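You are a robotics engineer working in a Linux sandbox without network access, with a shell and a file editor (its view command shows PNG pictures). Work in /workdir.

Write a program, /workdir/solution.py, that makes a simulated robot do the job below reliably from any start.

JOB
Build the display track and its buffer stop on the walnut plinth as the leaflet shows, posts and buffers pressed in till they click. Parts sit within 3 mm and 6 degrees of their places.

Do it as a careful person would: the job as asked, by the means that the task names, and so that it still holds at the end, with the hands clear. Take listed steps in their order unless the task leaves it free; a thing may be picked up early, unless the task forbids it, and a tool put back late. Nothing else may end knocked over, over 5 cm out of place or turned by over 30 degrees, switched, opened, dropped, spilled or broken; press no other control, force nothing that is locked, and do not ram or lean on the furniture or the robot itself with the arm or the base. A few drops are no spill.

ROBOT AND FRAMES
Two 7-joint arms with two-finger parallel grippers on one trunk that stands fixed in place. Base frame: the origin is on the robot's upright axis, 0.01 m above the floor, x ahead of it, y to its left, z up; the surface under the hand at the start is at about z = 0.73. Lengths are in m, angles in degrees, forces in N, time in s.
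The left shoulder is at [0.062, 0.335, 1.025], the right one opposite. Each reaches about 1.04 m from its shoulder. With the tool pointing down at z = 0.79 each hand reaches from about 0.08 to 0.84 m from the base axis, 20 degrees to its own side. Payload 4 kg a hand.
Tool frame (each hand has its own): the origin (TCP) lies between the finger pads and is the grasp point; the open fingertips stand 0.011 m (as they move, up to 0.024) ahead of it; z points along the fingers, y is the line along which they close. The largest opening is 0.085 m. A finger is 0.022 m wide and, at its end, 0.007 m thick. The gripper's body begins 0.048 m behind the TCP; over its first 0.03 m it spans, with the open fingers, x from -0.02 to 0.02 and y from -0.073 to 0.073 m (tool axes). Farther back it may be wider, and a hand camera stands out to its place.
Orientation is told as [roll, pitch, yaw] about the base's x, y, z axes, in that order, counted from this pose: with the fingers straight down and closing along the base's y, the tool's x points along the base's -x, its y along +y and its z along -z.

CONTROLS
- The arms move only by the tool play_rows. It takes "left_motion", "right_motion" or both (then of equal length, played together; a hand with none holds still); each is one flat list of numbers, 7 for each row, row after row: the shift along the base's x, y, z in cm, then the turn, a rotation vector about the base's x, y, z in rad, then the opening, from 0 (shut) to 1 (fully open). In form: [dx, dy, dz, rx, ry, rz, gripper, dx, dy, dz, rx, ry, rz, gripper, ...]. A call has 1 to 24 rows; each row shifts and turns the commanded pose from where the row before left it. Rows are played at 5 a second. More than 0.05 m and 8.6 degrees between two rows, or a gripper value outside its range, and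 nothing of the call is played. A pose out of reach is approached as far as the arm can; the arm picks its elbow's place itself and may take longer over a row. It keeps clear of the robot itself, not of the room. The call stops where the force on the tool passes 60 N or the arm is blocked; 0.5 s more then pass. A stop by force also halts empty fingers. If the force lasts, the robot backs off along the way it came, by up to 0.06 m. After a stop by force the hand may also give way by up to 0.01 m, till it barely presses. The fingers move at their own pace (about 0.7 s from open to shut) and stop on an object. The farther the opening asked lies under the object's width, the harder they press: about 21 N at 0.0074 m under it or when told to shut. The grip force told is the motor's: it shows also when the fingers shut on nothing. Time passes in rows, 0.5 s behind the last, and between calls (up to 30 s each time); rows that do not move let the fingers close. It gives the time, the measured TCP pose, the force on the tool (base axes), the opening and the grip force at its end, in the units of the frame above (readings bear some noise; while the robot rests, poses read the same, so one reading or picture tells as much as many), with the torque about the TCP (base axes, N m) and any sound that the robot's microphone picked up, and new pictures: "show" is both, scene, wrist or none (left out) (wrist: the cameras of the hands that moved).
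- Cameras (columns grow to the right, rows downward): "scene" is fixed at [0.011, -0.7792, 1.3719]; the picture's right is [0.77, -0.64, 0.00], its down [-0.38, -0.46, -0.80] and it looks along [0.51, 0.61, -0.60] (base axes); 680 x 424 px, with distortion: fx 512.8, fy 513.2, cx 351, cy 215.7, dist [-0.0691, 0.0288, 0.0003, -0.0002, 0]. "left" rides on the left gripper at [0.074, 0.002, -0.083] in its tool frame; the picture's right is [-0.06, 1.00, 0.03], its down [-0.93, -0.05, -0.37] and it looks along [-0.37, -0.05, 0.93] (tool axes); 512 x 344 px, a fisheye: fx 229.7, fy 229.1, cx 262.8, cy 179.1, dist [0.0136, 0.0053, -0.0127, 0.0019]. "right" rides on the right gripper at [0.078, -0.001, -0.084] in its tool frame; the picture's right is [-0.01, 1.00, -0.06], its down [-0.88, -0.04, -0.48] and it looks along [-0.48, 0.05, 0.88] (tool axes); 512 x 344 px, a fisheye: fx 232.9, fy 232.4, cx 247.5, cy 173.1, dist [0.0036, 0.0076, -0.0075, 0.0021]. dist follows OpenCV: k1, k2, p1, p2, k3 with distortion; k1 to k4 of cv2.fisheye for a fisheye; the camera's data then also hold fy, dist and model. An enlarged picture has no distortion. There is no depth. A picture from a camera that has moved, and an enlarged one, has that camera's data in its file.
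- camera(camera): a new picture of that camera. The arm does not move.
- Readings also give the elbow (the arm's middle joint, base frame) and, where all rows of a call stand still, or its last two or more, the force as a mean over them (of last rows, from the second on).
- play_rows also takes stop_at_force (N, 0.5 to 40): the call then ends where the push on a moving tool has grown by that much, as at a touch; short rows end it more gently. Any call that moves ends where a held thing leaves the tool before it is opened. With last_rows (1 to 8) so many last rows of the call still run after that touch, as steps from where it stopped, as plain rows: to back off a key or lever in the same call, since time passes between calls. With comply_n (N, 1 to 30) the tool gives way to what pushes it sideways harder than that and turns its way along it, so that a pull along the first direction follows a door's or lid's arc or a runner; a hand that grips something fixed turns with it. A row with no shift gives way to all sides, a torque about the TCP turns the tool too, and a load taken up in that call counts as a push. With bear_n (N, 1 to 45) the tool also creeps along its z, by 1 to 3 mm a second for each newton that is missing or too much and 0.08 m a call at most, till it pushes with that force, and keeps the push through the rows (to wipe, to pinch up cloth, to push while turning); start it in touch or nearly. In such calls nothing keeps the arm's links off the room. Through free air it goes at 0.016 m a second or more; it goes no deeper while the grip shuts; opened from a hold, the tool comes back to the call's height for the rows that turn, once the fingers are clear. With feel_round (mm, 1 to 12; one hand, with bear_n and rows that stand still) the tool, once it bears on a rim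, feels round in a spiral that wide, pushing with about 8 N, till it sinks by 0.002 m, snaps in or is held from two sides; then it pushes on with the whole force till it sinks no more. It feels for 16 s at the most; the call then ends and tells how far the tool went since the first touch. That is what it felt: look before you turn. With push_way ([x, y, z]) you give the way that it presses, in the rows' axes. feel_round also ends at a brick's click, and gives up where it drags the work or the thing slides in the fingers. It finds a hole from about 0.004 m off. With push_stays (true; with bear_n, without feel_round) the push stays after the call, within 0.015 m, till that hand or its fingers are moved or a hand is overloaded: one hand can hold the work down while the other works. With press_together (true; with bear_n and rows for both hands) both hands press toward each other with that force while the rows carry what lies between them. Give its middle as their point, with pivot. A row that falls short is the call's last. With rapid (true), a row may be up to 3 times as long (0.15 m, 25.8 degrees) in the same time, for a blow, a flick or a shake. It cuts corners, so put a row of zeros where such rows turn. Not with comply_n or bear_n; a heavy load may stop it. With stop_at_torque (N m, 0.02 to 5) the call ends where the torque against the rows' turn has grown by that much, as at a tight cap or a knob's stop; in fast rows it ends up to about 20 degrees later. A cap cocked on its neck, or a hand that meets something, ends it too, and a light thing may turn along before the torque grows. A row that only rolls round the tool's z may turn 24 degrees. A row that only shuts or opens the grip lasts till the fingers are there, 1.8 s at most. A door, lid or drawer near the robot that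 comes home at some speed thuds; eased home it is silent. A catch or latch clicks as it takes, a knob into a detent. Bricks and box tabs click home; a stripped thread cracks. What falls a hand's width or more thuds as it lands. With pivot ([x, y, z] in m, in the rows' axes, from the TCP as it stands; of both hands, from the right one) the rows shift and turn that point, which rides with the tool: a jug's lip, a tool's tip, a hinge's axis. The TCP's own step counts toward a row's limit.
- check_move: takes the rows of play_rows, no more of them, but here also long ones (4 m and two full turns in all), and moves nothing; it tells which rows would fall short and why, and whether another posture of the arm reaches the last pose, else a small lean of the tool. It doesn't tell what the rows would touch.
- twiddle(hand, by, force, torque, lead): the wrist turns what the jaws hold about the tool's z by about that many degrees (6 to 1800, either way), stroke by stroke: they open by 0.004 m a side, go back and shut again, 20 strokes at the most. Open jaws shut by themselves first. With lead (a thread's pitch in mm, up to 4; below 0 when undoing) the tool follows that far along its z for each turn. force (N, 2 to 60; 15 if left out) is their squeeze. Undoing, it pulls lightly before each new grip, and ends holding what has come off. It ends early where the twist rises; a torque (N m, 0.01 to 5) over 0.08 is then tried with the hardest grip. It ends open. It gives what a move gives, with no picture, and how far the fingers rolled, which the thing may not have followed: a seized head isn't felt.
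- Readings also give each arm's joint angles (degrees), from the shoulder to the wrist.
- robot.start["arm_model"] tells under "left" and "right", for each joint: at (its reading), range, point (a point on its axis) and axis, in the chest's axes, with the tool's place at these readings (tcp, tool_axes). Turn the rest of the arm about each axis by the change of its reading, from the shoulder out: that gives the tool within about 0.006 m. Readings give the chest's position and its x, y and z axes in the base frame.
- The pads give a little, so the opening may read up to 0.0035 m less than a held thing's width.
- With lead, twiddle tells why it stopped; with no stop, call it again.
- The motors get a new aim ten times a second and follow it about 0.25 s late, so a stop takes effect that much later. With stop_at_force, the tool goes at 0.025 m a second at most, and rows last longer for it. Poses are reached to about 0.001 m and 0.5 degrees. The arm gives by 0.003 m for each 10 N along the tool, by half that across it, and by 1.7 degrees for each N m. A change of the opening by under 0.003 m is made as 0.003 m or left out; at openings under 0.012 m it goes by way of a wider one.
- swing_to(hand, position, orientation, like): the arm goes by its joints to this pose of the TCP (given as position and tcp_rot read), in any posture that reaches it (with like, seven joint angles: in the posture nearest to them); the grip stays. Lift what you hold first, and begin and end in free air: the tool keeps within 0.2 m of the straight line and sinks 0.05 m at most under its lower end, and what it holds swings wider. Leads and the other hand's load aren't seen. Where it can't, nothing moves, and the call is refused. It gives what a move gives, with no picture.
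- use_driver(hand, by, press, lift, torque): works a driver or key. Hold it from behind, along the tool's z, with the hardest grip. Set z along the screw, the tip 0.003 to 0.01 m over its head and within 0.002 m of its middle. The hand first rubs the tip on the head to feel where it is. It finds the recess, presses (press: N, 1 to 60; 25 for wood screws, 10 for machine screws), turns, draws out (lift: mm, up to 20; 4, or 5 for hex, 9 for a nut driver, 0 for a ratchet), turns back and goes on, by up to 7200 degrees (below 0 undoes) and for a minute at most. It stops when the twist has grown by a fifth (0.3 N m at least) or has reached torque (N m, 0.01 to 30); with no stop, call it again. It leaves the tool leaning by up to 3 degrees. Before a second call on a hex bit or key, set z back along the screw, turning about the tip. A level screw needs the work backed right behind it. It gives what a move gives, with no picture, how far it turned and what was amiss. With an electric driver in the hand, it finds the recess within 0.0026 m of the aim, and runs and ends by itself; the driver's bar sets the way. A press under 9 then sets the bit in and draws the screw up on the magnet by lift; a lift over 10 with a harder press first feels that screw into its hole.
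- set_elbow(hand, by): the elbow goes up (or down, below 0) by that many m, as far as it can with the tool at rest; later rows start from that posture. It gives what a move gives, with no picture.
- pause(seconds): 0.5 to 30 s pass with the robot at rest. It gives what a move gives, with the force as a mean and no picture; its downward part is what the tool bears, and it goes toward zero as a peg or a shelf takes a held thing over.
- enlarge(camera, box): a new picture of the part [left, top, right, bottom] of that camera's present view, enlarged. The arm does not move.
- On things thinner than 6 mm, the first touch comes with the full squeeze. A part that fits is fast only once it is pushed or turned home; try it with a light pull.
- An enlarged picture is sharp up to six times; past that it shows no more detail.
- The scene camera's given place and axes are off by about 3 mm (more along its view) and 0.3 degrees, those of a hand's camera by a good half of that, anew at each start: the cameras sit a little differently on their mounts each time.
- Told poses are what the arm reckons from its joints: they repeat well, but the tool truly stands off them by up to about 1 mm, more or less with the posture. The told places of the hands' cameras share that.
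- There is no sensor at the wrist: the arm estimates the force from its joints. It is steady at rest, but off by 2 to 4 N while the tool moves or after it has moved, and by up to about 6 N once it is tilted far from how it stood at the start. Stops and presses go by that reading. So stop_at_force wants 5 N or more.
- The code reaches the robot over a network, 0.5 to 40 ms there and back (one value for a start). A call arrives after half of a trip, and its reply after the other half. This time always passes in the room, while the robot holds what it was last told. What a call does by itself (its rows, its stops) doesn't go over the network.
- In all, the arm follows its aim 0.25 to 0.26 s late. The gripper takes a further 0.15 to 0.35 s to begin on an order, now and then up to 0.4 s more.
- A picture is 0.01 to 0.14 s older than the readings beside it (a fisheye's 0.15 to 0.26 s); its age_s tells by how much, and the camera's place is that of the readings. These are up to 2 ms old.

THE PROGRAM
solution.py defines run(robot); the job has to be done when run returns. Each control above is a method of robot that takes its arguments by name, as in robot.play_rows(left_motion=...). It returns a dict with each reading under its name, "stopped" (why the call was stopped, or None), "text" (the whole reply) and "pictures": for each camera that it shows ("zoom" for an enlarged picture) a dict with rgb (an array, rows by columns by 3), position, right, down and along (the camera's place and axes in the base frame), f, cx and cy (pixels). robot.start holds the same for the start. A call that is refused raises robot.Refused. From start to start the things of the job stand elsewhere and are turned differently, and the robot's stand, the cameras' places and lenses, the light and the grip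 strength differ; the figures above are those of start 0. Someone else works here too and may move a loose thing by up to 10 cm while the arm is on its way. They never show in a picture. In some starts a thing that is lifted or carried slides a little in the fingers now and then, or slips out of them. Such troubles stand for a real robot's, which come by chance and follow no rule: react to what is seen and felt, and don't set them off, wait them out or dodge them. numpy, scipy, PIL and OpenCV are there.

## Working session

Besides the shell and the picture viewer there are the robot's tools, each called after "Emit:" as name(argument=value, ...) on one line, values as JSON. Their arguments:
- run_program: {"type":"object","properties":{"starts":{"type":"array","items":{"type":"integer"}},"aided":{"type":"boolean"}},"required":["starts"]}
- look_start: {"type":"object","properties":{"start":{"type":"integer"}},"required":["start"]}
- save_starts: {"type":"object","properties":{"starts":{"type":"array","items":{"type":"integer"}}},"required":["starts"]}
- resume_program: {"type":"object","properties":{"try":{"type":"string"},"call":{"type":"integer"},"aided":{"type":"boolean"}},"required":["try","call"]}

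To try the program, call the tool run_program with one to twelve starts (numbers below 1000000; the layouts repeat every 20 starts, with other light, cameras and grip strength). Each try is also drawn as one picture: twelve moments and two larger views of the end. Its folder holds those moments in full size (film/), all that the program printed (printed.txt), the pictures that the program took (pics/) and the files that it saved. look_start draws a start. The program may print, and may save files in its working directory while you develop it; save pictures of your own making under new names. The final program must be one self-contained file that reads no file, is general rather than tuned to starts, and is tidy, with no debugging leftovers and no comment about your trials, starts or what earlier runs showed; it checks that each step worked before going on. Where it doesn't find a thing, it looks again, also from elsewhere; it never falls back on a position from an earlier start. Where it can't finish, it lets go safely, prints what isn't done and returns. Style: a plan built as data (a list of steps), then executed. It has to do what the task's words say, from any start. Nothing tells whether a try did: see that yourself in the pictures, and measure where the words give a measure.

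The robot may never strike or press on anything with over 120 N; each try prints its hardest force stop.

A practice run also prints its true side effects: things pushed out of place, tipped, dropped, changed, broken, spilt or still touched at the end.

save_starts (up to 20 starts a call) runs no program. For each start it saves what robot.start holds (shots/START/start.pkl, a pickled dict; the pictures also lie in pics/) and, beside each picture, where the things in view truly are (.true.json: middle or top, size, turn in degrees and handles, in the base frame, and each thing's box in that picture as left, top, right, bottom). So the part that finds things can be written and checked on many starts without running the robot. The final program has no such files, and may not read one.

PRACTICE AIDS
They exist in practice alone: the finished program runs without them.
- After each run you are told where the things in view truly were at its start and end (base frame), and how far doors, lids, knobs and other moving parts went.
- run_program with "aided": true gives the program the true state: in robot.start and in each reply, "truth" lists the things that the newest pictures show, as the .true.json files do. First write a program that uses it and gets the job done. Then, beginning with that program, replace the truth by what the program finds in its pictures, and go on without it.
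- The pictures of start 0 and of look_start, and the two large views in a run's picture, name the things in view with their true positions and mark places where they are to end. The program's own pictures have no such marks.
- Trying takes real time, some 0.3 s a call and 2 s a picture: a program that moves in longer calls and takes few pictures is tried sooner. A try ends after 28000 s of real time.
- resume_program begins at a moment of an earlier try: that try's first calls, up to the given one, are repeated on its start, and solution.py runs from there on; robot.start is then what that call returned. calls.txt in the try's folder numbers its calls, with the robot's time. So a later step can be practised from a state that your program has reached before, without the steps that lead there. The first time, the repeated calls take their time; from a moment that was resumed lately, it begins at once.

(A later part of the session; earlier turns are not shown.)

```bash
cd /workdir && cat src/00_head.py src/10_shapes.py src/15_kit.py
```

```text
"""Builds the display track and its buffer stop on the walnut plinth.

The hand cameras find every part by fitting its edges to enlarged pictures.
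PLAN lists the leaflet's steps; each one is fetched, fitted and then checked.
"""
import itertools
from collections import Counter
from contextlib import suppress
from dataclasses import dataclass, field
from functools import lru_cache, partial

import cv2
import numpy as np
from scipy.linalg import eigvalsh
from scipy.spatial import ConvexHull
from scipy.spatial.distance import cdist
from scipy.spatial.transform import Rotation
from scipy.stats import qmc

MM = 0.001
HANDS = ("left", "right")
X, Y, Z = np.eye(3)


class Setback(Exception):
    """One attempt at a step did not work; the step may be tried again."""


# --------------------------------------------------------------------------
# Poses: 4 x 4 matrices, lengths in metres, angles in degrees
# --------------------------------------------------------------------------

def frame(place=(0, 0, 0), axes=np.eye(3)):
    pose = np.eye(4)
    pose[:3, :3], pose[:3, 3] = axes, place
    return pose


def turn(axis, degrees):
    return frame(axes=Rotation.from_rotvec(np.radians(degrees) * unit(axis)).as_matrix())


def unit(vector):
    return vector / (np.linalg.norm(vector, axis=-1, keepdims=True) + 1e-12)


def inverse(pose):
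    return frame(-pose[:3, :3].T @ pose[:3, 3], pose[:3, :3].T)


def apply(pose, points):
    return points @ pose[:3, :3].T + pose[:3, 3]


def shifted(pose, shift):
    return frame(pose[:3, 3] + shift, pose[:3, :3])


def turned(pose, axis, degrees, about=None):
    """The pose turned about a base-frame axis through a point (its own origin by default)."""
    about = pose[:3, 3] if about is None else about
    return frame(about) @ turn(axis, degrees) @ frame(-about) @ pose


def stepped(pose, step):
    """The pose after a step: a shift and a rotation vector, both in base axes."""
    return frame(pose[:3, 3] + step[:3], Rotation.from_rotvec(step[3:6]).as_matrix() @ pose[:3, :3])


def step_between(start, end):
    spin = Rotation.from_matrix(end[:3, :3] @ start[:3, :3].T).as_rotvec()
    return np.r_[end[:3, 3] - start[:3, 3], spin]


def apart(a, b):
    """Distance and angle between two poses."""
    step = step_between(a, b)
    return np.linalg.norm(step[:3]), np.degrees(np.linalg.norm(step[3:]))


def angle(a, b):
    return np.degrees(np.arccos(np.clip(unit(a) @ unit(b), -1, 1)))


def heading(vector):
    return np.degrees(np.arctan2(vector[1], vector[0]))


def spread(shift, degrees):
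    """Uncertainty of a pose along and about the base axes, from mm and degrees."""
    return np.r_[np.ones(3) * shift * MM, np.ones(3) * np.radians(degrees)]


def sliding(shift, degrees):
    """Uncertainty of a pose that can only slide and turn on a plane across the third axis."""
    return spread(np.array([shift, shift, 0.6]), np.array([0.3, 0.3, degrees]))


def around(points, margin):
    return np.vstack([points + side * margin for side in (X, -X, Y, -Y)])


def thinned(rows, count):
    return np.asarray(rows)[np.linspace(0, len(rows) - 1, min(count, len(rows))).astype(int)]


FINGERS_DOWN = frame(axes=np.diag([-1.0, 1.0, -1.0]))


# --------------------------------------------------------------------------
# Shapes: drawn in mm at the kit's nominal size, then scaled
# --------------------------------------------------------------------------

class Shape:
    """A solid made of convex pieces, with the edges that a camera can see on it."""

    def __init__(self, scale=1.0, spacing=2.5):
        self.size = scale * MM
        self.spacing = spacing
        self.pieces = []
        self.planes = []
        self.points = np.zeros((0, 3))
        self.tangents = np.zeros((0, 3))
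        self.flanks = []

    @property
    def corners(self):
        return np.vstack(self.pieces)

    def solid(self, corners):
        corners = np.array(corners, float) * self.size
        self.pieces.append(corners)
        self.planes.append(np.unique(ConvexHull(corners).equations.round(7), axis=0))
        return self

    def _mark(self, points, tangents):
        self.points = np.vstack([self.points, points * self.size])
        self.tangents = np.vstack([self.tangents, unit(tangents)])
        return self

    def line(self, a, b):
        a, b = np.array(a, float), np.array(b, float)
        count = int(max(2, round(2 * np.sqrt(np.linalg.norm(b - a) / self.spacing) ** 1.3)))
        along = (np.arange(count)[:, None] + 0.75) / (count + 0.5)
        return self._mark(a + along * (b - a), np.tile(b - a, (count, 1)))

    def loop(self, corners):
        for a, b in zip(corners, corners[1:] + corners[:1]):
            self.line(a, b)
        return self

    def ring(self, centre, radius, across=(X, Y), count=12):
        phase = np.linspace(0, 2 * np.pi, count, endpoint=False)[:, None]
        u, v = across
        return self._mark(np.array(centre) + radius * (np.cos(phase) * u + np.sin(phase) * v),
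                          np.cos(phase) * v - np.sin(phase) * u)

    def block(self, xs, ys, zs):
        return self.solid(list(itertools.product(xs, ys, zs)))

    def cut(self, outline, thickness):
        """The edges of a board of that thickness (along y) with that (x, z) outline."""
        half = thickness / 2
        for y in (-half, half):
            self.loop([(x, y, z) for x, z in outline])
        for x, z in outline:
            self.line((x, -half, z), (x, half, z))
        return self

    def board(self, length, width, zs):
        x, (low, high) = length / 2, zs
        self.block((-x, x), (-width / 2, width / 2), zs)
        return self.cut([(-x, low), (x, low), (x, high), (-x, high)], width)

    def lathe(self, profile, x=0.0):
        """A turned solid along z from (radius, z) pairs."""
        phase = np.linspace(0, 2 * np.pi, 16, endpoint=False)
        for radius, z in profile:
            self.ring((x, 0, z), radius, count=int(8 + 2 * radius))
        for (r0, z0), (r1, z1) in zip(profile, profile[1:]):
            if z1 > z0:
                self.solid([(x + r * np.cos(p), r * np.sin(p), z)
                            for r, z in ((r0, z0), (r1, z1)) for p in phase])
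            if r0 == r1:
                heights = np.linspace(z0 + 0.6, z1 - 0.6, int(2 + z1 - z0))
                self.flanks.append((x * self.size, r0 * self.size, heights * self.size))
        return self

    def edges(self, eye):
        """Edge points and tangents, with the outlines of round pieces as seen from the eye."""
        points, tangents = [self.points], [self.tangents]
        for x, radius, heights in self.flanks:
            away = np.hypot(eye[0] - x, eye[1])
            if away > 2 * radius:
                for side in (-1, 1):
                    phase = np.arctan2(eye[1], eye[0] - x) + side * np.arccos(radius / away)
                    foot = np.array([x + radius * np.cos(phase), radius * np.sin(phase), 0])
                    points.append(foot + heights[:, None] * Z)
                    tangents.append(np.tile(Z, (len(heights), 1)))
        return np.vstack(points), np.vstack(tangents)

    def hides(self, points, eye, swell):
        """Which points the solid, swollen by that much, hides from the eye."""
        hidden = np.zeros(len(points), bool)
        ends, corners = np.vstack([points, eye]), self.corners
        if np.any(ends.min(axis=0) > corners.max(axis=0) + swell) or np.any(ends.max(axis=0) < corners.min(axis=0) - swell):
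            return hidden
        for planes in self.planes:
            here = points @ planes[:, :3].T + planes[:, 3] - swell
            there = planes[:, :3] @ eye + planes[:, 3] - swell
            crossing = here / (here - there + 1e-15)
            enter = np.where(here > 0, np.where(there > 0, 2, crossing), 0).max(axis=1)
            leave = np.where((here <= 0) & (there > 0), crossing, 1).min(axis=1)
            hidden |= enter < leave
        return hidden

    def distance(self, points):
        """A lower bound on each point's distance from the solid; negative inside."""
        return np.min([(points @ p[:, :3].T + p[:, 3]).max(axis=-1) for p in self.planes], axis=0)

    @lru_cache(maxsize=None)
    def skin(self, pitch):
        """Points all over the surface, about a pitch apart."""
        cloud = []
        for corners in self.pieces:
            for a, b, c in corners[ConvexHull(corners).simplices]:
                count = int(max(np.linalg.norm([a - b, b - c, c - a], axis=1)) / pitch) + 1
                i, j = np.array([(i, j) for i in range(count + 1) for j in range(count + 1 - i)]).T
                cloud.append(a + np.outer(i / count, b - a) + np.outer(j / count, c - a))
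        cloud = np.vstack([self.corners] + cloud)
        return cloud[np.unique(np.floor(cloud / pitch), axis=0, return_index=True)[1]]

    @lru_cache(maxsize=None)
    def core(self):
        """Points spread evenly through the inside."""
        low, high = self.corners.min(axis=0), self.corners.max(axis=0)
        cloud = low + qmc.Halton(3, scramble=False).random(1000) * (high - low)
        return cloud[self.distance(cloud) < -1.5 * MM][:48]


POCKETS = (-140, -96, -52, -8, 36, 80)
POCKET_DEPTH = 4.7
POST_TOP = np.array([1, 0, 66]) * MM
TABLE = Shape().block((0, 490), (0, 2000), (-200, 0))
PEG = [(2, -9), (3, -7.8), (3, 0)]


@lru_cache(maxsize=None)
def plinth_shape(scale):
    shape = Shape(scale, 6).board(340, 140, (-20, 0))
    for x in POCKETS:
        shape.loop([(x + a * 8.4, b * 56.4, 0) for a, b in ((-1, -1), (1, -1), (1, 1), (-1, 1))])
    for x, y in itertools.product((120, 148), (-52, 52)):
        shape.ring((x, y, 0), 3.15)
    return shape


def sleeper_shape(scale):
    shape = Shape(scale).block((-56, 56), (-8, 8), (-8, 2))
    for xs in ((-56, -40.2), (-31.8, 31.8), (40.2, 56)):
        shape.block(xs, (-8, 8), (-8, 8))
    half = [(56, -8), (56, 8), (40.2, 8), (39.3, 2), (32.7, 2), (31.8, 8)]
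    shape.cut(half + [(-x, z) for x, z in half[::-1]], 16)
    for x in (-43, -29, 29, 43):
        shape.ring((x, 0, 8.1), 1.2, count=10)
    return shape


def rail_shape(scale):
    return Shape(scale, 1.5).board(264, 6, (-9, 4)).board(264, 8, (4, 9))


def post_shape(scale):
    shape = Shape(scale)
    for outline in ([(-24, 0), (24, 0), (24, 11), (9.8, 52), (-24, 52)],
                    [(-24, 0), (-17.3, 0), (-17.3, 66), (-24, 66)],
                    [(-2.7, 11), (24, 11), (5, 66), (-2.7, 66)]):
        shape.solid([(x, y, z) for x, z in outline for y in (-6, 6)])
    shape.cut([(-24, 0), (24, 0), (24, 11), (5, 66), (-2.7, 66), (-2.7, 52),
               (-17.3, 52), (-17.3, 66), (-24, 66)], 12)
    return shape.lathe(PEG, -14).lathe(PEG, 14)


def beam_shape(scale):
    shape = Shape(scale).block((-66, 66), (-7, 7), (-7, 11))
    for xs in ((-66, -58.3), (-45.7, 45.7), (58.3, 66)):
        shape.block(xs, (-7, 7), (-11, 11))
    half = [(66, 11), (66, -11), (58.3, -11), (58.3, -7), (45.7, -7), (45.7, -11)]
    shape.cut(half + [(-x, z) for x, z in half[::-1]], 14)
    for x in (-30, 30):
        shape.ring((x, 7, 0), 3.2, (X, Z), 16)
    return shape.ring((0, 0, 11), 3.2, count=16)


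def buffer_shape(scale):
    return Shape(scale).lathe(PEG + [(7.5, 0), (7.5, 2), (6, 3), (6, 12), (10, 13), (10, 16), (7, 17.5)])


def lantern_shape(scale):
    shape = Shape(scale).lathe(PEG + [(7, 0), (7, 19), (2.5, 24), (2.5, 28)])
    return shape.ring((0, 0, 6), 7, count=22).ring((0, 0, 15), 7, count=22)


def holder_shape(scale):
    shape = Shape(scale, 5).board(130, 130, (-16, 0))
    for y in (-50, 0, 50):
        shape.ring((42, y, 0), 3.4)
    return shape


def rest_shape(scale):
    shape = Shape(scale).block((-60, 60), (-29, 29), (-12, -6))
    for near, far in ((-29, -22.5), (-15.5, 15.5), (22.5, 29)):
        shape.block((-60, 60), (near, far), (-12, 0))
        for x in (-60, 60):
            shape.line((x, near, 0), (x, far, 0))
    for y in (-29, 29):
        shape.line((-60, y, 0), (60, y, 0))
    return shape.loop([(-60, -29, -12), (60, -29, -12), (60, 29, -12), (-60, 29, -12)])


def leaflet_shape(scale):
    """The leaning board and its stand; the origin is the middle of its foot, x points behind it."""
    shape = Shape(scale, 4).line((0, -200, 3), (0, 200, 3))
    for y in (-200, 200):
        shape.line((0, y, 3), (134, y, 253))
    return shape.solid([(x, y, z) for x, z in ((0, 0), (0, 3), (142, 268), (184, 0)) for y in (-200, 200)])


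def wrist_shape(camera):
    """The gripper's body, the wrist and both cameras on it, with room to spare."""
    shape = Shape().lathe([(50, -365), (50, -190), (43, -150), (43, -95)])
    shape.solid([(x, y * side, z) for x in (-23, 23) for y, z in ((25, -46), (46, -80), (46, -96)) for side in (-1, 1)])
    shape.block((-60, -28), (-23, 23), (-126, -77)).block((30, 85), (-50, 50), (-175, -128))
    x, y, z = camera / MM
    return shape.block((35, x + 28), (y - 21, y + 21), (z - 45, z + 9))


@lru_cache(maxsize=None)
def finger_shape(opening):
    """The fingers and their links in the tool frame, at an opening in whole mm."""
    shape, gap, tip = Shape(), opening / 2, fingertip(opening * MM) / MM
    knuckle = 64 + min(10, 0.17 * opening)
    for side in (-1, 1):
        shape.block((-11, 11), (side * gap, side * (gap + 7)), (tip - 38, tip))
        shape.block((-8, 8), (side * (gap + 6), side * (gap + 13.5)), (tip - 42, tip - 6))
        shape.solid([(x, side * y, z) for x in (-18, 18) for y, z in
                     ((gap + 1, tip - 38), (gap + 13, tip - 38), (7, -84), (19, -84))])
        shape.solid([(x, side * y, z) for x in (-15, 15) for y, z in
                     ((gap + 10, tip - 39), (gap + 30, tip - 45), (knuckle, tip - 89), (knuckle, tip - 97), (30, -84))])
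    return shape


def fingertip(opening):
    """How far the fingertips stand ahead of the TCP at that opening."""
    return np.sqrt(0.0572 ** 2 - (opening / 2 - 0.0055) ** 2) - 0.0329


# --------------------------------------------------------------------------
# The kit: how each kind of part can lie and be held, and the leaflet's steps
# --------------------------------------------------------------------------

@dataclass(frozen=True, eq=False)
class Pinch:
    """A way to hold a part, in its own frame and in mm: the jaws close along an axis, on one of the spots."""
    axis: np.ndarray
    width: float
    spots: list
    bites: tuple


@dataclass(frozen=True, eq=False)
class Kind:
    """A kind of thing, that many mm long. It can rest with any of its ups on top.

    It is the same after each of its spins about its own z, and looks much the same from above after its turns.
    """
    shape: object
    length: float
    ups: list
    spins: tuple
    turns: tuple
    pinches: list = ()

    @property
    def round(self):
        return self.spins is ANY

    def doubt(self, rise, tilt):
        """How uncertain a first sighting is, along the thing, across it and upward."""
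        swing = min(12, 500 / self.length)
        return spread(np.array([3 + self.length / 40, 3.5, rise]), np.array([tilt, min(tilt, swing), swing]))


def along(xs, z):
    return [(x, 0, z) for x in xs]


NONE, HALF, QUARTER, ANY = (tuple(range(0, 360, step)) for step in (360, 180, 90, 30))
KINDS = {
    "plinth": Kind(plinth_shape, 340, [Z], NONE, HALF),
    "holder": Kind(holder_shape, 130, [Z], NONE, QUARTER),
    "post": Kind(post_shape, 75, [Y, -Y, X], NONE, ANY,
                 [Pinch(Y, 12, [(-2, 0, 44), (-4, 0, 14)], (12, 6)),
                  Pinch(X, 48, [(0, 0, 6)], (3,))]),
    "beam": Kind(beam_shape, 132, [Y, -Y, Z, -Z], NONE, HALF,
                 [Pinch(Y, 14, along((0, -14, 14, -28, 28), 0), (8, 4, 0)),
                  Pinch(Z, 22, along((0, -22, 22, -36, 36), 0), (4.5, 2, -1))]),
    "sleeper": Kind(sleeper_shape, 112, [Z, Y, -Y, -Z], HALF, NONE,
                    [Pinch(Y, 16, along((0, 14, 28, 44), 0), (5, 1, -2, -4)),
                     Pinch(Z, 16, along((0, 16, 46), 0), (5, 2))]),
    "rest": Kind(rest_shape, 120, [Z], HALF, NONE),
    "rail": Kind(rail_shape, 264, [Z, Y, -Y, -Z], HALF, NONE,
                 [Pinch(Y, 8, along((0, 22, 44), 0), (5, 1, -2)),
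                  Pinch(Z, 18, along((0, 30, 44), 0), (2,))]),
    "lantern": Kind(lantern_shape, 37, [Z, X], ANY, ANY,
                    [Pinch(Y, 14, [(0, 0, 12), (0, 0, 17)], (9, 4.5, 0, -4)),
                     Pinch(Z, 37, along((0, 6), 9.5), (4.5, 2))]),
    "buffer": Kind(buffer_shape, 26, [unit(X + 0.2 * Z), -Z], ANY, ANY,
                   [Pinch(Y, 20, [(0, 0, 20), (0, 0, 21.5)], (6.5, 4.5)),
                    Pinch(Z, 26.5, along((0, 6), 4.25), (6, 3))]),
}

# Where the kit's own stands keep parts, in mm.
SLOTS = {
    "post": ("holder", [frame((-28, y, 0)) @ turn(Z, spin) for y in (-28, 28) for spin in (180, 0)]),
    "rail": ("rest", [frame((0, y, 3)) for y in (-19, 19)]),
}

# Colours against the table's, as logarithms: brightness, red to green, green to blue; then their scatter.
TINTS = {
    "table": ((0, 0, 0), (0.2, 0.04, 0.05)),
    "trim": ((0.1, 0.22, 0.25), (0.3, 0.09, 0.11)),
    "plinth": ((-0.3, 0.29, 0.19), (0.35, 0.08, 0.08)),
    "holder": ((0.05, 0.2, 0.32), (0.3, 0.08, 0.09)),
    "rest": ((0.05, 0.2, 0.3), (0.3, 0.08, 0.09)),
    "sleeper": ((0.15, 0.2, 0.17), (0.3, 0.07, 0.06)),
    "rail": ((-0.5, 0.08, 0.04), (0.28, 0.05, 0.06)),
    "post": ((0.1, 0.12, 0.2), (0.3, 0.06, 0.07)),
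    "beam": ((-0.3, 0.7, 0.2), (0.3, 0.17, 0.16)),
    "buffer": ((-0.8, 0.07, 0.04), (0.35, 0.06, 0.07)),
    "lantern": ((-0.5, 0.5, 0.7), (0.45, 0.35, 0.3)),
}


@dataclass(frozen=True, eq=False)
class Step:
    """A part and its seat on the plinth (mm; x points to the buffer stop), entered along way by depth."""
    name: str
    kind: str
    seat: np.ndarray
    way: np.ndarray
    depth: float
    clicks: bool = False
    into: "Step" = None


RAIL_HEIGHT = 19 - POCKET_DEPTH
BEAM = Step("beam", "beam", frame((124, 0, 59)) @ turn(Z, 90), -Z, 18)
PLAN = [
    *(Step(f"sleeper {n}", "sleeper", frame((x, 0, 8 - POCKET_DEPTH)) @ turn(Z, 90), -Z, POCKET_DEPTH)
      for n, x in enumerate(POCKETS, 1)),
    *(Step(f"rail {n}", "rail", frame((-28.5, y, RAIL_HEIGHT)), -Z, 6) for n, y in enumerate((36, -36), 1)),
    *(Step(f"post {n}", "post", frame((134, y, 0)), -Z, 9, clicks=True) for n, y in enumerate((52, -52), 1)),
    BEAM,
    *(Step(f"buffer {n}", "buffer", frame((117, y, 59)) @ turn(Y, -90), X, 9, clicks=True, into=BEAM)
      for n, y in enumerate((30, -30), 1)),
    Step("lantern", "lantern", frame((124, 0, 70)), -Z, 9, into=BEAM),
]
```

```bash
cd /workdir && cat src/20_vision.py src/30_arm.py
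```

```text
# --------------------------------------------------------------------------
# Vision: pictures, and fitting shapes to the edges in them
# --------------------------------------------------------------------------

@dataclass(eq=False)
class Thing:
    kind: str
    shape: Shape
    pose: np.ndarray

    @property
    def place(self):
        return self.pose[:3, 3]

    @property
    def corners(self):
        return apply(self.pose, self.shape.corners)

    @property
    def middle(self):
        corners = self.shape.corners
        return apply(self.pose, (corners.min(axis=0) + corners.max(axis=0)) / 2)

    def at(self, pose):
        return Thing(self.kind, self.shape, pose)

    def distance(self, points):
        return self.shape.distance(apply(inverse(self.pose), points))

    def hides(self, points, eye, swell):
        back = inverse(self.pose)
        return self.shape.hides(apply(back, points), apply(back, eye), swell)


class Group:
    """Things that move as one, standing in for a shape."""

    def __init__(self, things):
        self.things = things
        self.corners = np.vstack([thing.corners for thing in things])

    def edges(self, eye):
        points, tangents = [], []
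        for thing in self.things:
            own_points, own_tangents = thing.shape.edges(apply(inverse(thing.pose), eye))
            points.append(apply(thing.pose, own_points))
            tangents.append(own_tangents @ thing.pose[:3, :3].T)
        return np.vstack(points), np.vstack(tangents)

    def hides(self, points, eye, swell):
        return np.any([thing.hides(points, eye, swell) for thing in self.things], axis=0)


@dataclass(eq=False)
class Mount:
    """The correction to a hand camera's told pose, in the camera's own frame."""
    offset: np.ndarray = field(default_factory=frame)
    doubt: float = 4 * MM


class View:
    """One picture from a hand camera, with whatever rode on that hand at the time."""

    def __init__(self, picture, mount, riders):
        self.picture, self.mount, self.riders = picture, mount, riders
        axes = np.array([picture["right"], picture["down"], picture["along"]]).T
        self.told = frame(picture["position"], Rotation.from_matrix(axes).as_matrix())
        self.image = picture["rgb"].astype(np.float32)
        self.blurred = lru_cache(maxsize=6)(partial(cv2.GaussianBlur, self.image, (0, 0)))

    @property
    def pose(self):
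        return self.told @ self.mount.offset

    @property
    def eye(self):
        return self.pose[:3, 3]

    def project(self, points):
        return lens_project(self.picture, apply(inverse(self.pose), points))

    def frames(self, points, border=3):
        height, width = self.image.shape[:2]
        pixels = self.project(points)
        ahead = unit(points - self.eye) @ self.pose[:3, 2] > 0.53
        return ahead & np.all((pixels > border) & (pixels < (width - 1 - border, height - 1 - border)), axis=-1)

    def shows(self, points, others=()):
        """Which points lie in the picture with nothing known in front of them."""
        seen = self.frames(points)
        for thing in (*self.riders, *others):
            if seen.any():
                seen[seen] = ~thing.hides(points[seen], self.eye, self.mount.doubt)
        return seen

    def sample(self, points, image=None):
        pixels = self.project(points).astype(np.float32)
        image = self.image if image is None else image
        return cv2.remap(image, pixels, None, cv2.INTER_LINEAR, borderMode=cv2.BORDER_REPLICATE)


def lens_project(lens, points):
    """Pixels of points given in the camera's frame."""
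    flat, depth = points[..., :2], points[..., 2:]
    if lens.get("model") == "fisheye":
        off = np.arctan2(np.linalg.norm(flat, axis=-1, keepdims=True), depth)
        flat = unit(flat) * off * (1 + sum(k * off ** (2 * i + 2) for i, k in enumerate(lens["dist"])))
    else:
        flat = flat / np.maximum(depth, 1e-3)
    return flat * (lens["f"], lens.get("fy", lens["f"])) + (lens["cx"], lens["cy"]) - 0.5


PEAKS = 6


@dataclass
class Probes:
    """Points on a thing's edges, each with the picture's edges found across it and its share in the vote."""
    points: np.ndarray
    normals: np.ndarray
    offsets: np.ndarray
    strengths: np.ndarray
    grain: np.ndarray
    shares: np.ndarray

    @staticmethod
    def joined(sets):
        return Probes(*(np.concatenate(column) for column in zip(*(vars(s).values() for s in sets))))

    def match(self, moved, blur):
        """For probes moved that far along their normals: each one's best edge and how well it is met."""
        misses = (self.offsets - np.float32(moved)[..., None]) / np.float32(np.maximum(blur, self.grain))[:, None]
        weights = self.strengths * np.exp(-0.5 * np.minimum(misses ** 2, 60))
        best = weights.argmax(axis=-1)
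        return self.offsets[np.arange(len(self.offsets)), best], np.take_along_axis(weights, best[..., None], -1)[..., 0]


def probe(thing, view, reach, others=()):
    """Looks across each visible edge point of the thing, that far to either side, for edges."""
    eye = apply(inverse(thing.pose), view.eye)
    points, tangents = thing.shape.edges(eye)
    keep = view.frames(apply(thing.pose, points))
    keep[keep] = ~thing.shape.hides(points[keep], eye, -0.12 * MM)
    points, tangents = apply(thing.pose, points[keep]), tangents[keep] @ thing.pose[:3, :3].T
    normals = np.cross(tangents, unit(points - view.eye))
    keep = view.shows(points, others) & (np.linalg.norm(normals, axis=1) > 0.3)
    points, tangents, normals = points[keep], tangents[keep], unit(normals[keep])
    if not len(points):
        return Probes(points, normals, np.zeros((0, PEAKS)), np.zeros((0, PEAKS)), np.zeros(0), np.zeros(0))
    pixel = np.median(np.linalg.norm(points - view.eye, axis=1)) / view.picture["f"]
    pace = max(0.7 * pixel, reach / 25)
    count = int(max(reach / pace, 4)) + 2
    across = points[:, None] + np.arange(-count, count + 1)[:, None] * pace * normals[:, None]
    image = view.blurred(round(0.5 + 0.4 * pace / pixel, 1))
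    shades = np.mean([view.sample(across + k * pace * tangents[:, None], image) for k in (-2, 0, 2)], axis=0)
    shades = 100 * np.log(shades + 50)
    slope = np.linalg.norm(shades[:, 2:] - shades[:, :-2], axis=-1)
    before, here, after = slope[:, :-2], slope[:, 1:-1], slope[:, 2:]
    peaks = np.where((here > before) & (here >= after), here, 0)
    fine = 0.5 * (after - before) / np.maximum(2 * here - before - after, 1e-6)
    where = (np.arange(2 - count, count - 1) + np.clip(fine, -0.5, 0.5)) * pace
    best = np.argsort(-peaks, axis=1)[:, :PEAKS]
    peaks, where = np.take_along_axis(peaks, best, 1), np.take_along_axis(where, best, 1)
    return Probes(points, normals, np.float32(where), peaks ** 2 / (peaks ** 2 + 6.0 ** 2),
                  np.full(len(points), 1.3 * pace), shares(points, tangents, normals, view.eye, 2.5 * pace))


def shares(points, tangents, normals, eye, width):
    """Edges that fall together in the picture share one vote."""
    near, far = np.nonzero(cdist(unit(points - eye), unit(points - eye)) < 0.02)
    gaps = points[far] - points[near]
    beside = (np.abs(np.sum(gaps * normals[near], axis=1)) < width) & (np.abs(np.sum(normals[far] * normals[near], axis=1)) > 0.95)
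    same = beside & (np.linalg.norm(np.cross(gaps, tangents[near]), axis=1) < 0.6 * MM)
    return np.bincount(near, same) / np.bincount(near, beside)


def settle(probes, rates, doubt, blur, tries=1, pull=0.0):
    """Changes of the unknowns that lay the probes on edges: the best one, and up to two rivals.

    rates tells how each unknown moves each probe, doubt how uncertain each unknown is,
    and pull where its expected value lies.
    """
    rates = rates * doubt
    pull = pull / doubt
    guesses = np.random.default_rng(0).uniform(-1.5, 1.5, (tries, len(doubt)))
    guesses[0] = 0
    for width in blur * np.array([1, 1, 0.7, 0.5, 0.35, 0.25, 0.15, 0]):
        offsets, weights = probes.match(guesses @ rates.T, width)
        weights = 0.2 * weights * probes.shares / np.maximum(width, probes.grain) ** 2
        weighted = weights[:, None, :] * rates.T
        guesses = np.linalg.solve(weighted @ rates + np.eye(len(doubt)),
                                  weighted @ offsets[..., None] + pull[:, None])[..., 0]
    merits = probes.match(guesses @ rates.T, 0)[1] @ probes.shares - 0.5 * ((guesses - pull) ** 2).sum(axis=1)
    kept = []
    for k in np.argsort(-merits):
        distinct = all(np.abs(rates @ (guesses[k] - other)).max() > blur / 2 for other in kept)
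        if not kept or len(kept) < 3 and distinct and merits[k] > 0.88 * merits.max():
            kept.append(guesses[k])
    return np.array(kept) * doubt


def motion_rates(probes, centre):
    return np.hstack([probes.normals, np.cross(probes.points - centre, probes.normals)])


def best_fit(options):
    return max(options, key=lambda option: option[1], default=(None, 0))


def best_few(options):
    return sorted(options, key=lambda option: -option[1])[:3]


def fit(thing, views, doubt, others=(), axes=np.eye(3)):
    """The thing moved onto its edges in the views, and a score from 0 to 1.

    doubt is the uncertainty of its pose, along and about the given axes. The score is made of the
    share of all edges found, and the share found of those that pin down its loosest motion.
    """
    radius = np.linalg.norm(thing.corners - thing.middle, axis=1).max()
    reach = 2 * np.hypot(doubt[:3].max(), radius * doubt[3:].max())
    basis = np.kron(np.eye(2), axes)

    def refine(thing, moved, spans):
        centre = thing.middle
        probes = Probes.joined([probe(thing, view, spans[0], others) for view in views])
        if len(probes.points) < 20:
            return thing, 0.0
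        rates = motion_rates(probes, centre) @ basis
        steps = settle(probes, rates, doubt, spans[0] / 4, 60 if spans[0] == reach else 1, -moved)
        things = [thing.at(stepped(frame(centre), basis @ step) @ frame(-centre) @ thing.pose) for step in steps]
        if spans[1:]:
            return best_fit(refine(thing, moved + step, spans[1:]) for thing, step in zip(things, steps))
        met = probes.match(rates @ steps[0], 0.3 * MM)[1] * probes.shares
        share = met.sum() / probes.shares.sum()
        rates = rates / np.repeat((1, radius), 3)
        weakest = eigvalsh(rates.T * met @ rates + 0.5 * share * np.eye(6), rates.T * probes.shares @ rates + 0.5 * np.eye(6))[0]
        things[0].dbg = share, weakest
        return things[0], (share + weakest) / 2 - 0.004 * np.sum(((moved + steps[0]) / doubt) ** 2)

    return refine(thing, np.zeros(6), (reach, reach / 3, min(reach / 4, 1.2 * MM)))


def calibrate(plinth, scale, views):
    """Corrects the cameras' mounts from views of the plinth; gives the plinth and the kit's scale."""
    mounts = list(dict.fromkeys(view.mount for view in views))
    doubt = np.r_[spread(20, 5), 0.05, np.tile(spread(4, 0.3), len(mounts))]
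    for slack in (spread(5, 1), spread(2.5, 0.5), spread(1, 0.3)):
        normal, right, used = np.diag(doubt ** -2), np.zeros(len(doubt)), []
        for view in views:
            seen, score = fit(plinth, [view], slack)
            note("cal", round(score, 2))
            if score < 0.5:
                continue
            probes = probe(seen, view, 1.2 * MM)
            offsets, weights = probes.match(np.zeros(len(probes.points)), 0.3 * MM)
            expected = apply(plinth.pose @ inverse(seen.pose), probes.points)
            camera = -motion_rates(probes, view.eye) @ np.kron(np.eye(2), view.pose[:3, :3])
            rates = np.column_stack([motion_rates(probes, plinth.place),
                                     np.sum((expected - plinth.place) * probes.normals, axis=1),
                                     *(camera * (mount is view.mount) for mount in mounts)])
            weighted = rates.T * weights * probes.shares / (1.3 * MM) ** 2
            normal += weighted @ rates
            right += weighted @ (offsets + np.sum((probes.points - expected) * probes.normals, axis=1))
            used.append(view.mount)
        change = np.linalg.solve(normal, right)
        scale *= 1 + change[6]
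        plinth = Thing("plinth", plinth_shape(scale), stepped(plinth.pose, change))
        for mount, step in zip(mounts, change[7:].reshape(-1, 6)):
            mount.offset = mount.offset @ stepped(frame(), step)
    if min(used.count(mount) for mount in mounts) < 3:
        raise Setback("the plinth was not seen clearly enough")
    for mount in mounts:
        mount.doubt = 0.7 * MM
    return plinth, scale


# --------------------------------------------------------------------------
# Arms
# --------------------------------------------------------------------------

FULL_OPENING = 85 * MM
ELBOWS = (-45, -65, -25, -5)
JOINT_SLACK = np.array([5, 5, 5, 9, 5, 4, 7])


class Linkage:
    """An arm's kinematics, for postures with the elbow up and somewhat outward."""

    def __init__(self, model, chest):
        axes, points = unit(np.array(model["axis"])), np.array(model["point"]) + chest
        self.limits = np.array(model["range"])
        self._set_joints(axes, points)
        links = self.links(-np.array(model["at"]))
        self._set_joints(np.einsum("jab,jb->ja", links[:, :3, :3], axes),
                         np.array([apply(link, point) for link, point in zip(links, points)]))
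        self.tool = links[6] @ frame(np.array(model["tcp"]) + chest, np.array(model["tool_axes"]).T)
        self.shoulder = self.points[1]
        self.span = np.linalg.norm(self.points[5] - self.shoulder)

    def _set_joints(self, axes, points):
        self.axes, self.points = axes, points
        self.twists = np.zeros((7, 4, 4))
        self.twists[:, :3, :3] = np.cross(np.eye(3), axes[:, None])
        self.twists[:, :3, 3] = np.cross(points, axes)

    def links(self, joints):
        """How far each link has moved from the straight arm."""
        radians = np.radians(joints)[..., None, None]
        links = np.eye(4) + np.sin(radians) * self.twists + (1 - np.cos(radians)) * (self.twists @ self.twists)
        for j in range(1, 7):
            links[..., j, :, :] = links[..., j - 1, :, :] @ links[..., j, :, :]
        return links

    def wrist(self, pose):
        return apply(pose @ inverse(self.tool), self.points[5])

    def stretch(self, pose):
        return np.linalg.norm(self.wrist(pose) - self.shoulder) / self.span

    def postures(self, pose):
        """The joint angles, well inside their ranges, that give the pose: none or a few sets."""
        if self.stretch(pose) > 0.995:
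            return np.zeros((0, 7))
        wrist, free = self.wrist(pose), [0, 1, 3]
        swing = heading(wrist - self.shoulder) * np.sign(self.axes[0, 2])
        joints = np.array([[swing + 0.4 * elbow, 45, elbow, 80, 0, 0, 0] for elbow in ELBOWS], float)
        for _ in range(12):
            links = self.links(joints)
            points = np.einsum("kjab,jb->kja", links[..., :3, :3], self.points) + links[..., :3, 3]
            miss = wrist - points[:, 5]
            if np.abs(miss).max() < 0.5 * MM:
                break
            axes = np.einsum("kjab,jb->kja", links[..., :3, :3], self.axes)
            rates = np.cross(axes, points[:, 5:6] - points)[:, free]
            change = np.linalg.solve(rates @ rates.transpose(0, 2, 1) + 1e-5 * np.eye(3), rates @ miss[..., None])
            joints[:, free] += np.clip(np.degrees(change[..., 0]), -25, 25)
        basis = np.array([np.cross(self.axes[5], self.axes[4]), self.axes[5], self.axes[4]])
        rest = basis @ links[:, 3, :3, :3].transpose(0, 2, 1) @ pose[:3, :3] @ self.tool[:3, :3].T @ basis.T
        joints[:, 4:] = Rotation.from_matrix(rest).as_euler("ZYZ", degrees=True)
        joints[:, 6] *= np.sign(self.axes[4] @ self.axes[6])
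        inside = (joints > self.limits[:, 0] + JOINT_SLACK) & (joints < self.limits[:, 1] - JOINT_SLACK)
        return joints[inside.all(axis=1) & (np.linalg.norm(miss, axis=1) < 2 * MM)]


class Arm:
    """One arm with its gripper and camera."""

    def __init__(self, robot, hand):
        self.robot, self.hand = robot, hand
        self.side = 1 if hand == "left" else -1
        self.linkage = Linkage(robot.start["arm_model"][hand], np.array(robot.start["chest position"]))
        self.reading = robot.start
        self.aim = self.pose
        self.jaws = min(self.width, FULL_OPENING)
        self.mount = Mount()
        self.lens = robot.start["pictures"][hand]
        self.camera = inverse(self.pose) @ View(self.lens, self.mount, []).told
        self.wrist_shape = wrist_shape(self.camera[:3, 3])
        self.load = None
        self.dropped = None
        self.steady = True
        self.clicks = 0

    @property
    def pose(self):
        tilt = Rotation.from_euler("xyz", self.reading[self.hand + "_tcp_rot"], degrees=True)
        return frame(self.reading[self.hand + "_position"], tilt.as_matrix()) @ FINGERS_DOWN

    @property
    def width(self):
        return self.reading[self.hand + "_gripper_width"]

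    @property
    def grip(self):
        return self.reading[self.hand + "_grip_force"]

    @property
    def joints(self):
        return np.array(self.reading[self.hand + "_joint angles"])

    def fingers(self, pose, opening):
        return Thing("fingers", finger_shape(max(0, round(opening / MM))), pose)

    def body(self, pose, opening):
        return [self.fingers(pose, opening), Thing("wrist", self.wrist_shape, pose)]

    def carried(self, pose):
        """The load, which is kept in the tool frame, as it stands with the tool at that pose."""
        return [self.load.at(pose @ self.load.pose)] if self.load else []

    def _rows(self, steps):
        return {self.hand + "_motion": [float(value) for step in steps
                                        for value in (*step[:3] * 100, *step[3:], self.jaws / FULL_OPENING)]}

    def call(self, control, **arguments):
        reply = getattr(self.robot, control)(**arguments)
        self.clicks += any(sound in reply["text"].partition("heard:")[2] for sound in ("snap", "click"))
        return reply

    def play(self, steps, **options):
        """Plays the steps; tells whether they all ran."""
        for first in range(0, len(steps), 24):
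            batch = steps[first:first + 24]
            self.reading = self.call("play_rows", **self._rows(batch), **options)
            stopped = self.reading["stopped"]
            self.steady = not (np.any(batch[-2:]) or stopped)
            for step in batch:
                self.aim = self.pose if stopped else stepped(self.aim, step)
            if self.load and (self.width < 3 * MM or "left the tool" in (stopped or "")):
                self.dropped, self.load = self.carried(self.pose)[0], None
                raise Setback(f"the {self.dropped.kind} slipped out of the fingers")
            distance, degrees = apart(self.pose, self.aim)
            if stopped or distance > 15 * MM or degrees > 6:
                self.aim = self.pose
                return False
        return True

    def steps_through(self, poses, stride, twist=8.0):
        steps = []
        for start, end in zip([self.aim, *poses], poses):
            length, degrees = apart(start, end)
            count = int(max(length / stride, degrees / twist)) + 1
            steps += [step_between(start, end) / count] * count
        return steps

    def move(self, *poses, stride=35 * MM, rest=2, **options):
        return self.play(self.steps_through(poses, stride) + [np.zeros(6)] * rest, **options)

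    def nudge(self, goal, about=None, **options):
        """Makes up what the readings say is missing to a near goal, for a point that rides with the tool.

        A small lean is left alone: the wrist would stick and throw the tool off sideways.
        """
        about = goal[:3, 3] if about is None else about
        spin = step_between(self.pose, goal)[3:]
        if angle(self.pose[:3, 2], goal[:3, 2]) < 0.8:
            spin = (spin @ goal[:3, 2]) * goal[:3, 2]
        reached = stepped(self.pose, np.r_[0, 0, 0, spin])
        shift = about - apply(reached @ inverse(goal), about)
        return self.move(stepped(self.aim, np.r_[shift, spin]), **options)

    def can_follow(self, poses):
        poses = thinned(poses, 24)
        steps = [step_between(a, b) for a, b in zip([self.aim, *poses], poses)]
        return "fall short" not in self.robot.check_move(**self._rows(steps))["text"]

    def set_jaws(self, opening):
        opening = float(np.clip(opening, 0, FULL_OPENING))
        if opening != self.jaws:
            self.jaws = opening
            self.play([np.zeros(6)] * (4 + int(abs(opening - self.width) / (25 * MM))))

    def swing(self, pose):
        """Goes to the pose by the joints, into a posture with the elbow up and out; tells whether it could."""
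        like = {"like": joints.tolist() for joints in self.linkage.postures(pose)[:1]}
        tilt = Rotation.from_matrix((pose @ FINGERS_DOWN)[:3, :3]).as_euler("xyz", degrees=True)
        try:
            self.reading = self.robot.swing_to(hand=self.hand, position=pose[:3, 3].tolist(),
                                               orientation=tilt.tolist(), **like)
        except self.robot.Refused:
            return False
        self.aim, self.steady = self.pose if self.reading["stopped"] else pose, False
        return True

    def look(self, points=None):
        """A picture from this hand once it is at rest: the whole view, or enlarged round the points."""
        if not self.steady:
            self.play([np.zeros(6)] * 2)
        if points is None:
            picture = self.call("camera", camera=self.hand)["pictures"][self.hand]
        else:
            camera = self.pose @ self.camera @ self.mount.offset
            pixels = lens_project(self.lens, apply(inverse(camera), points))
            size = np.array(self.lens["rgb"].shape[1::-1])
            low, high = pixels.min(axis=0), pixels.max(axis=0)
            pad = np.maximum(8, (np.array([88, 40]) - (high - low)) / 2)
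            rim = np.array([0.13 * size[0], 0])
            box = np.r_[np.clip(low - pad, rim, size - rim - 40), np.clip(high + pad, rim + 40, size - rim)]
            picture = self.call("enlarge", camera=self.hand, box=[int(edge) for edge in box])["pictures"]["zoom"]
        return View(picture, self.mount, [self.fingers(self.pose, self.width)])
```

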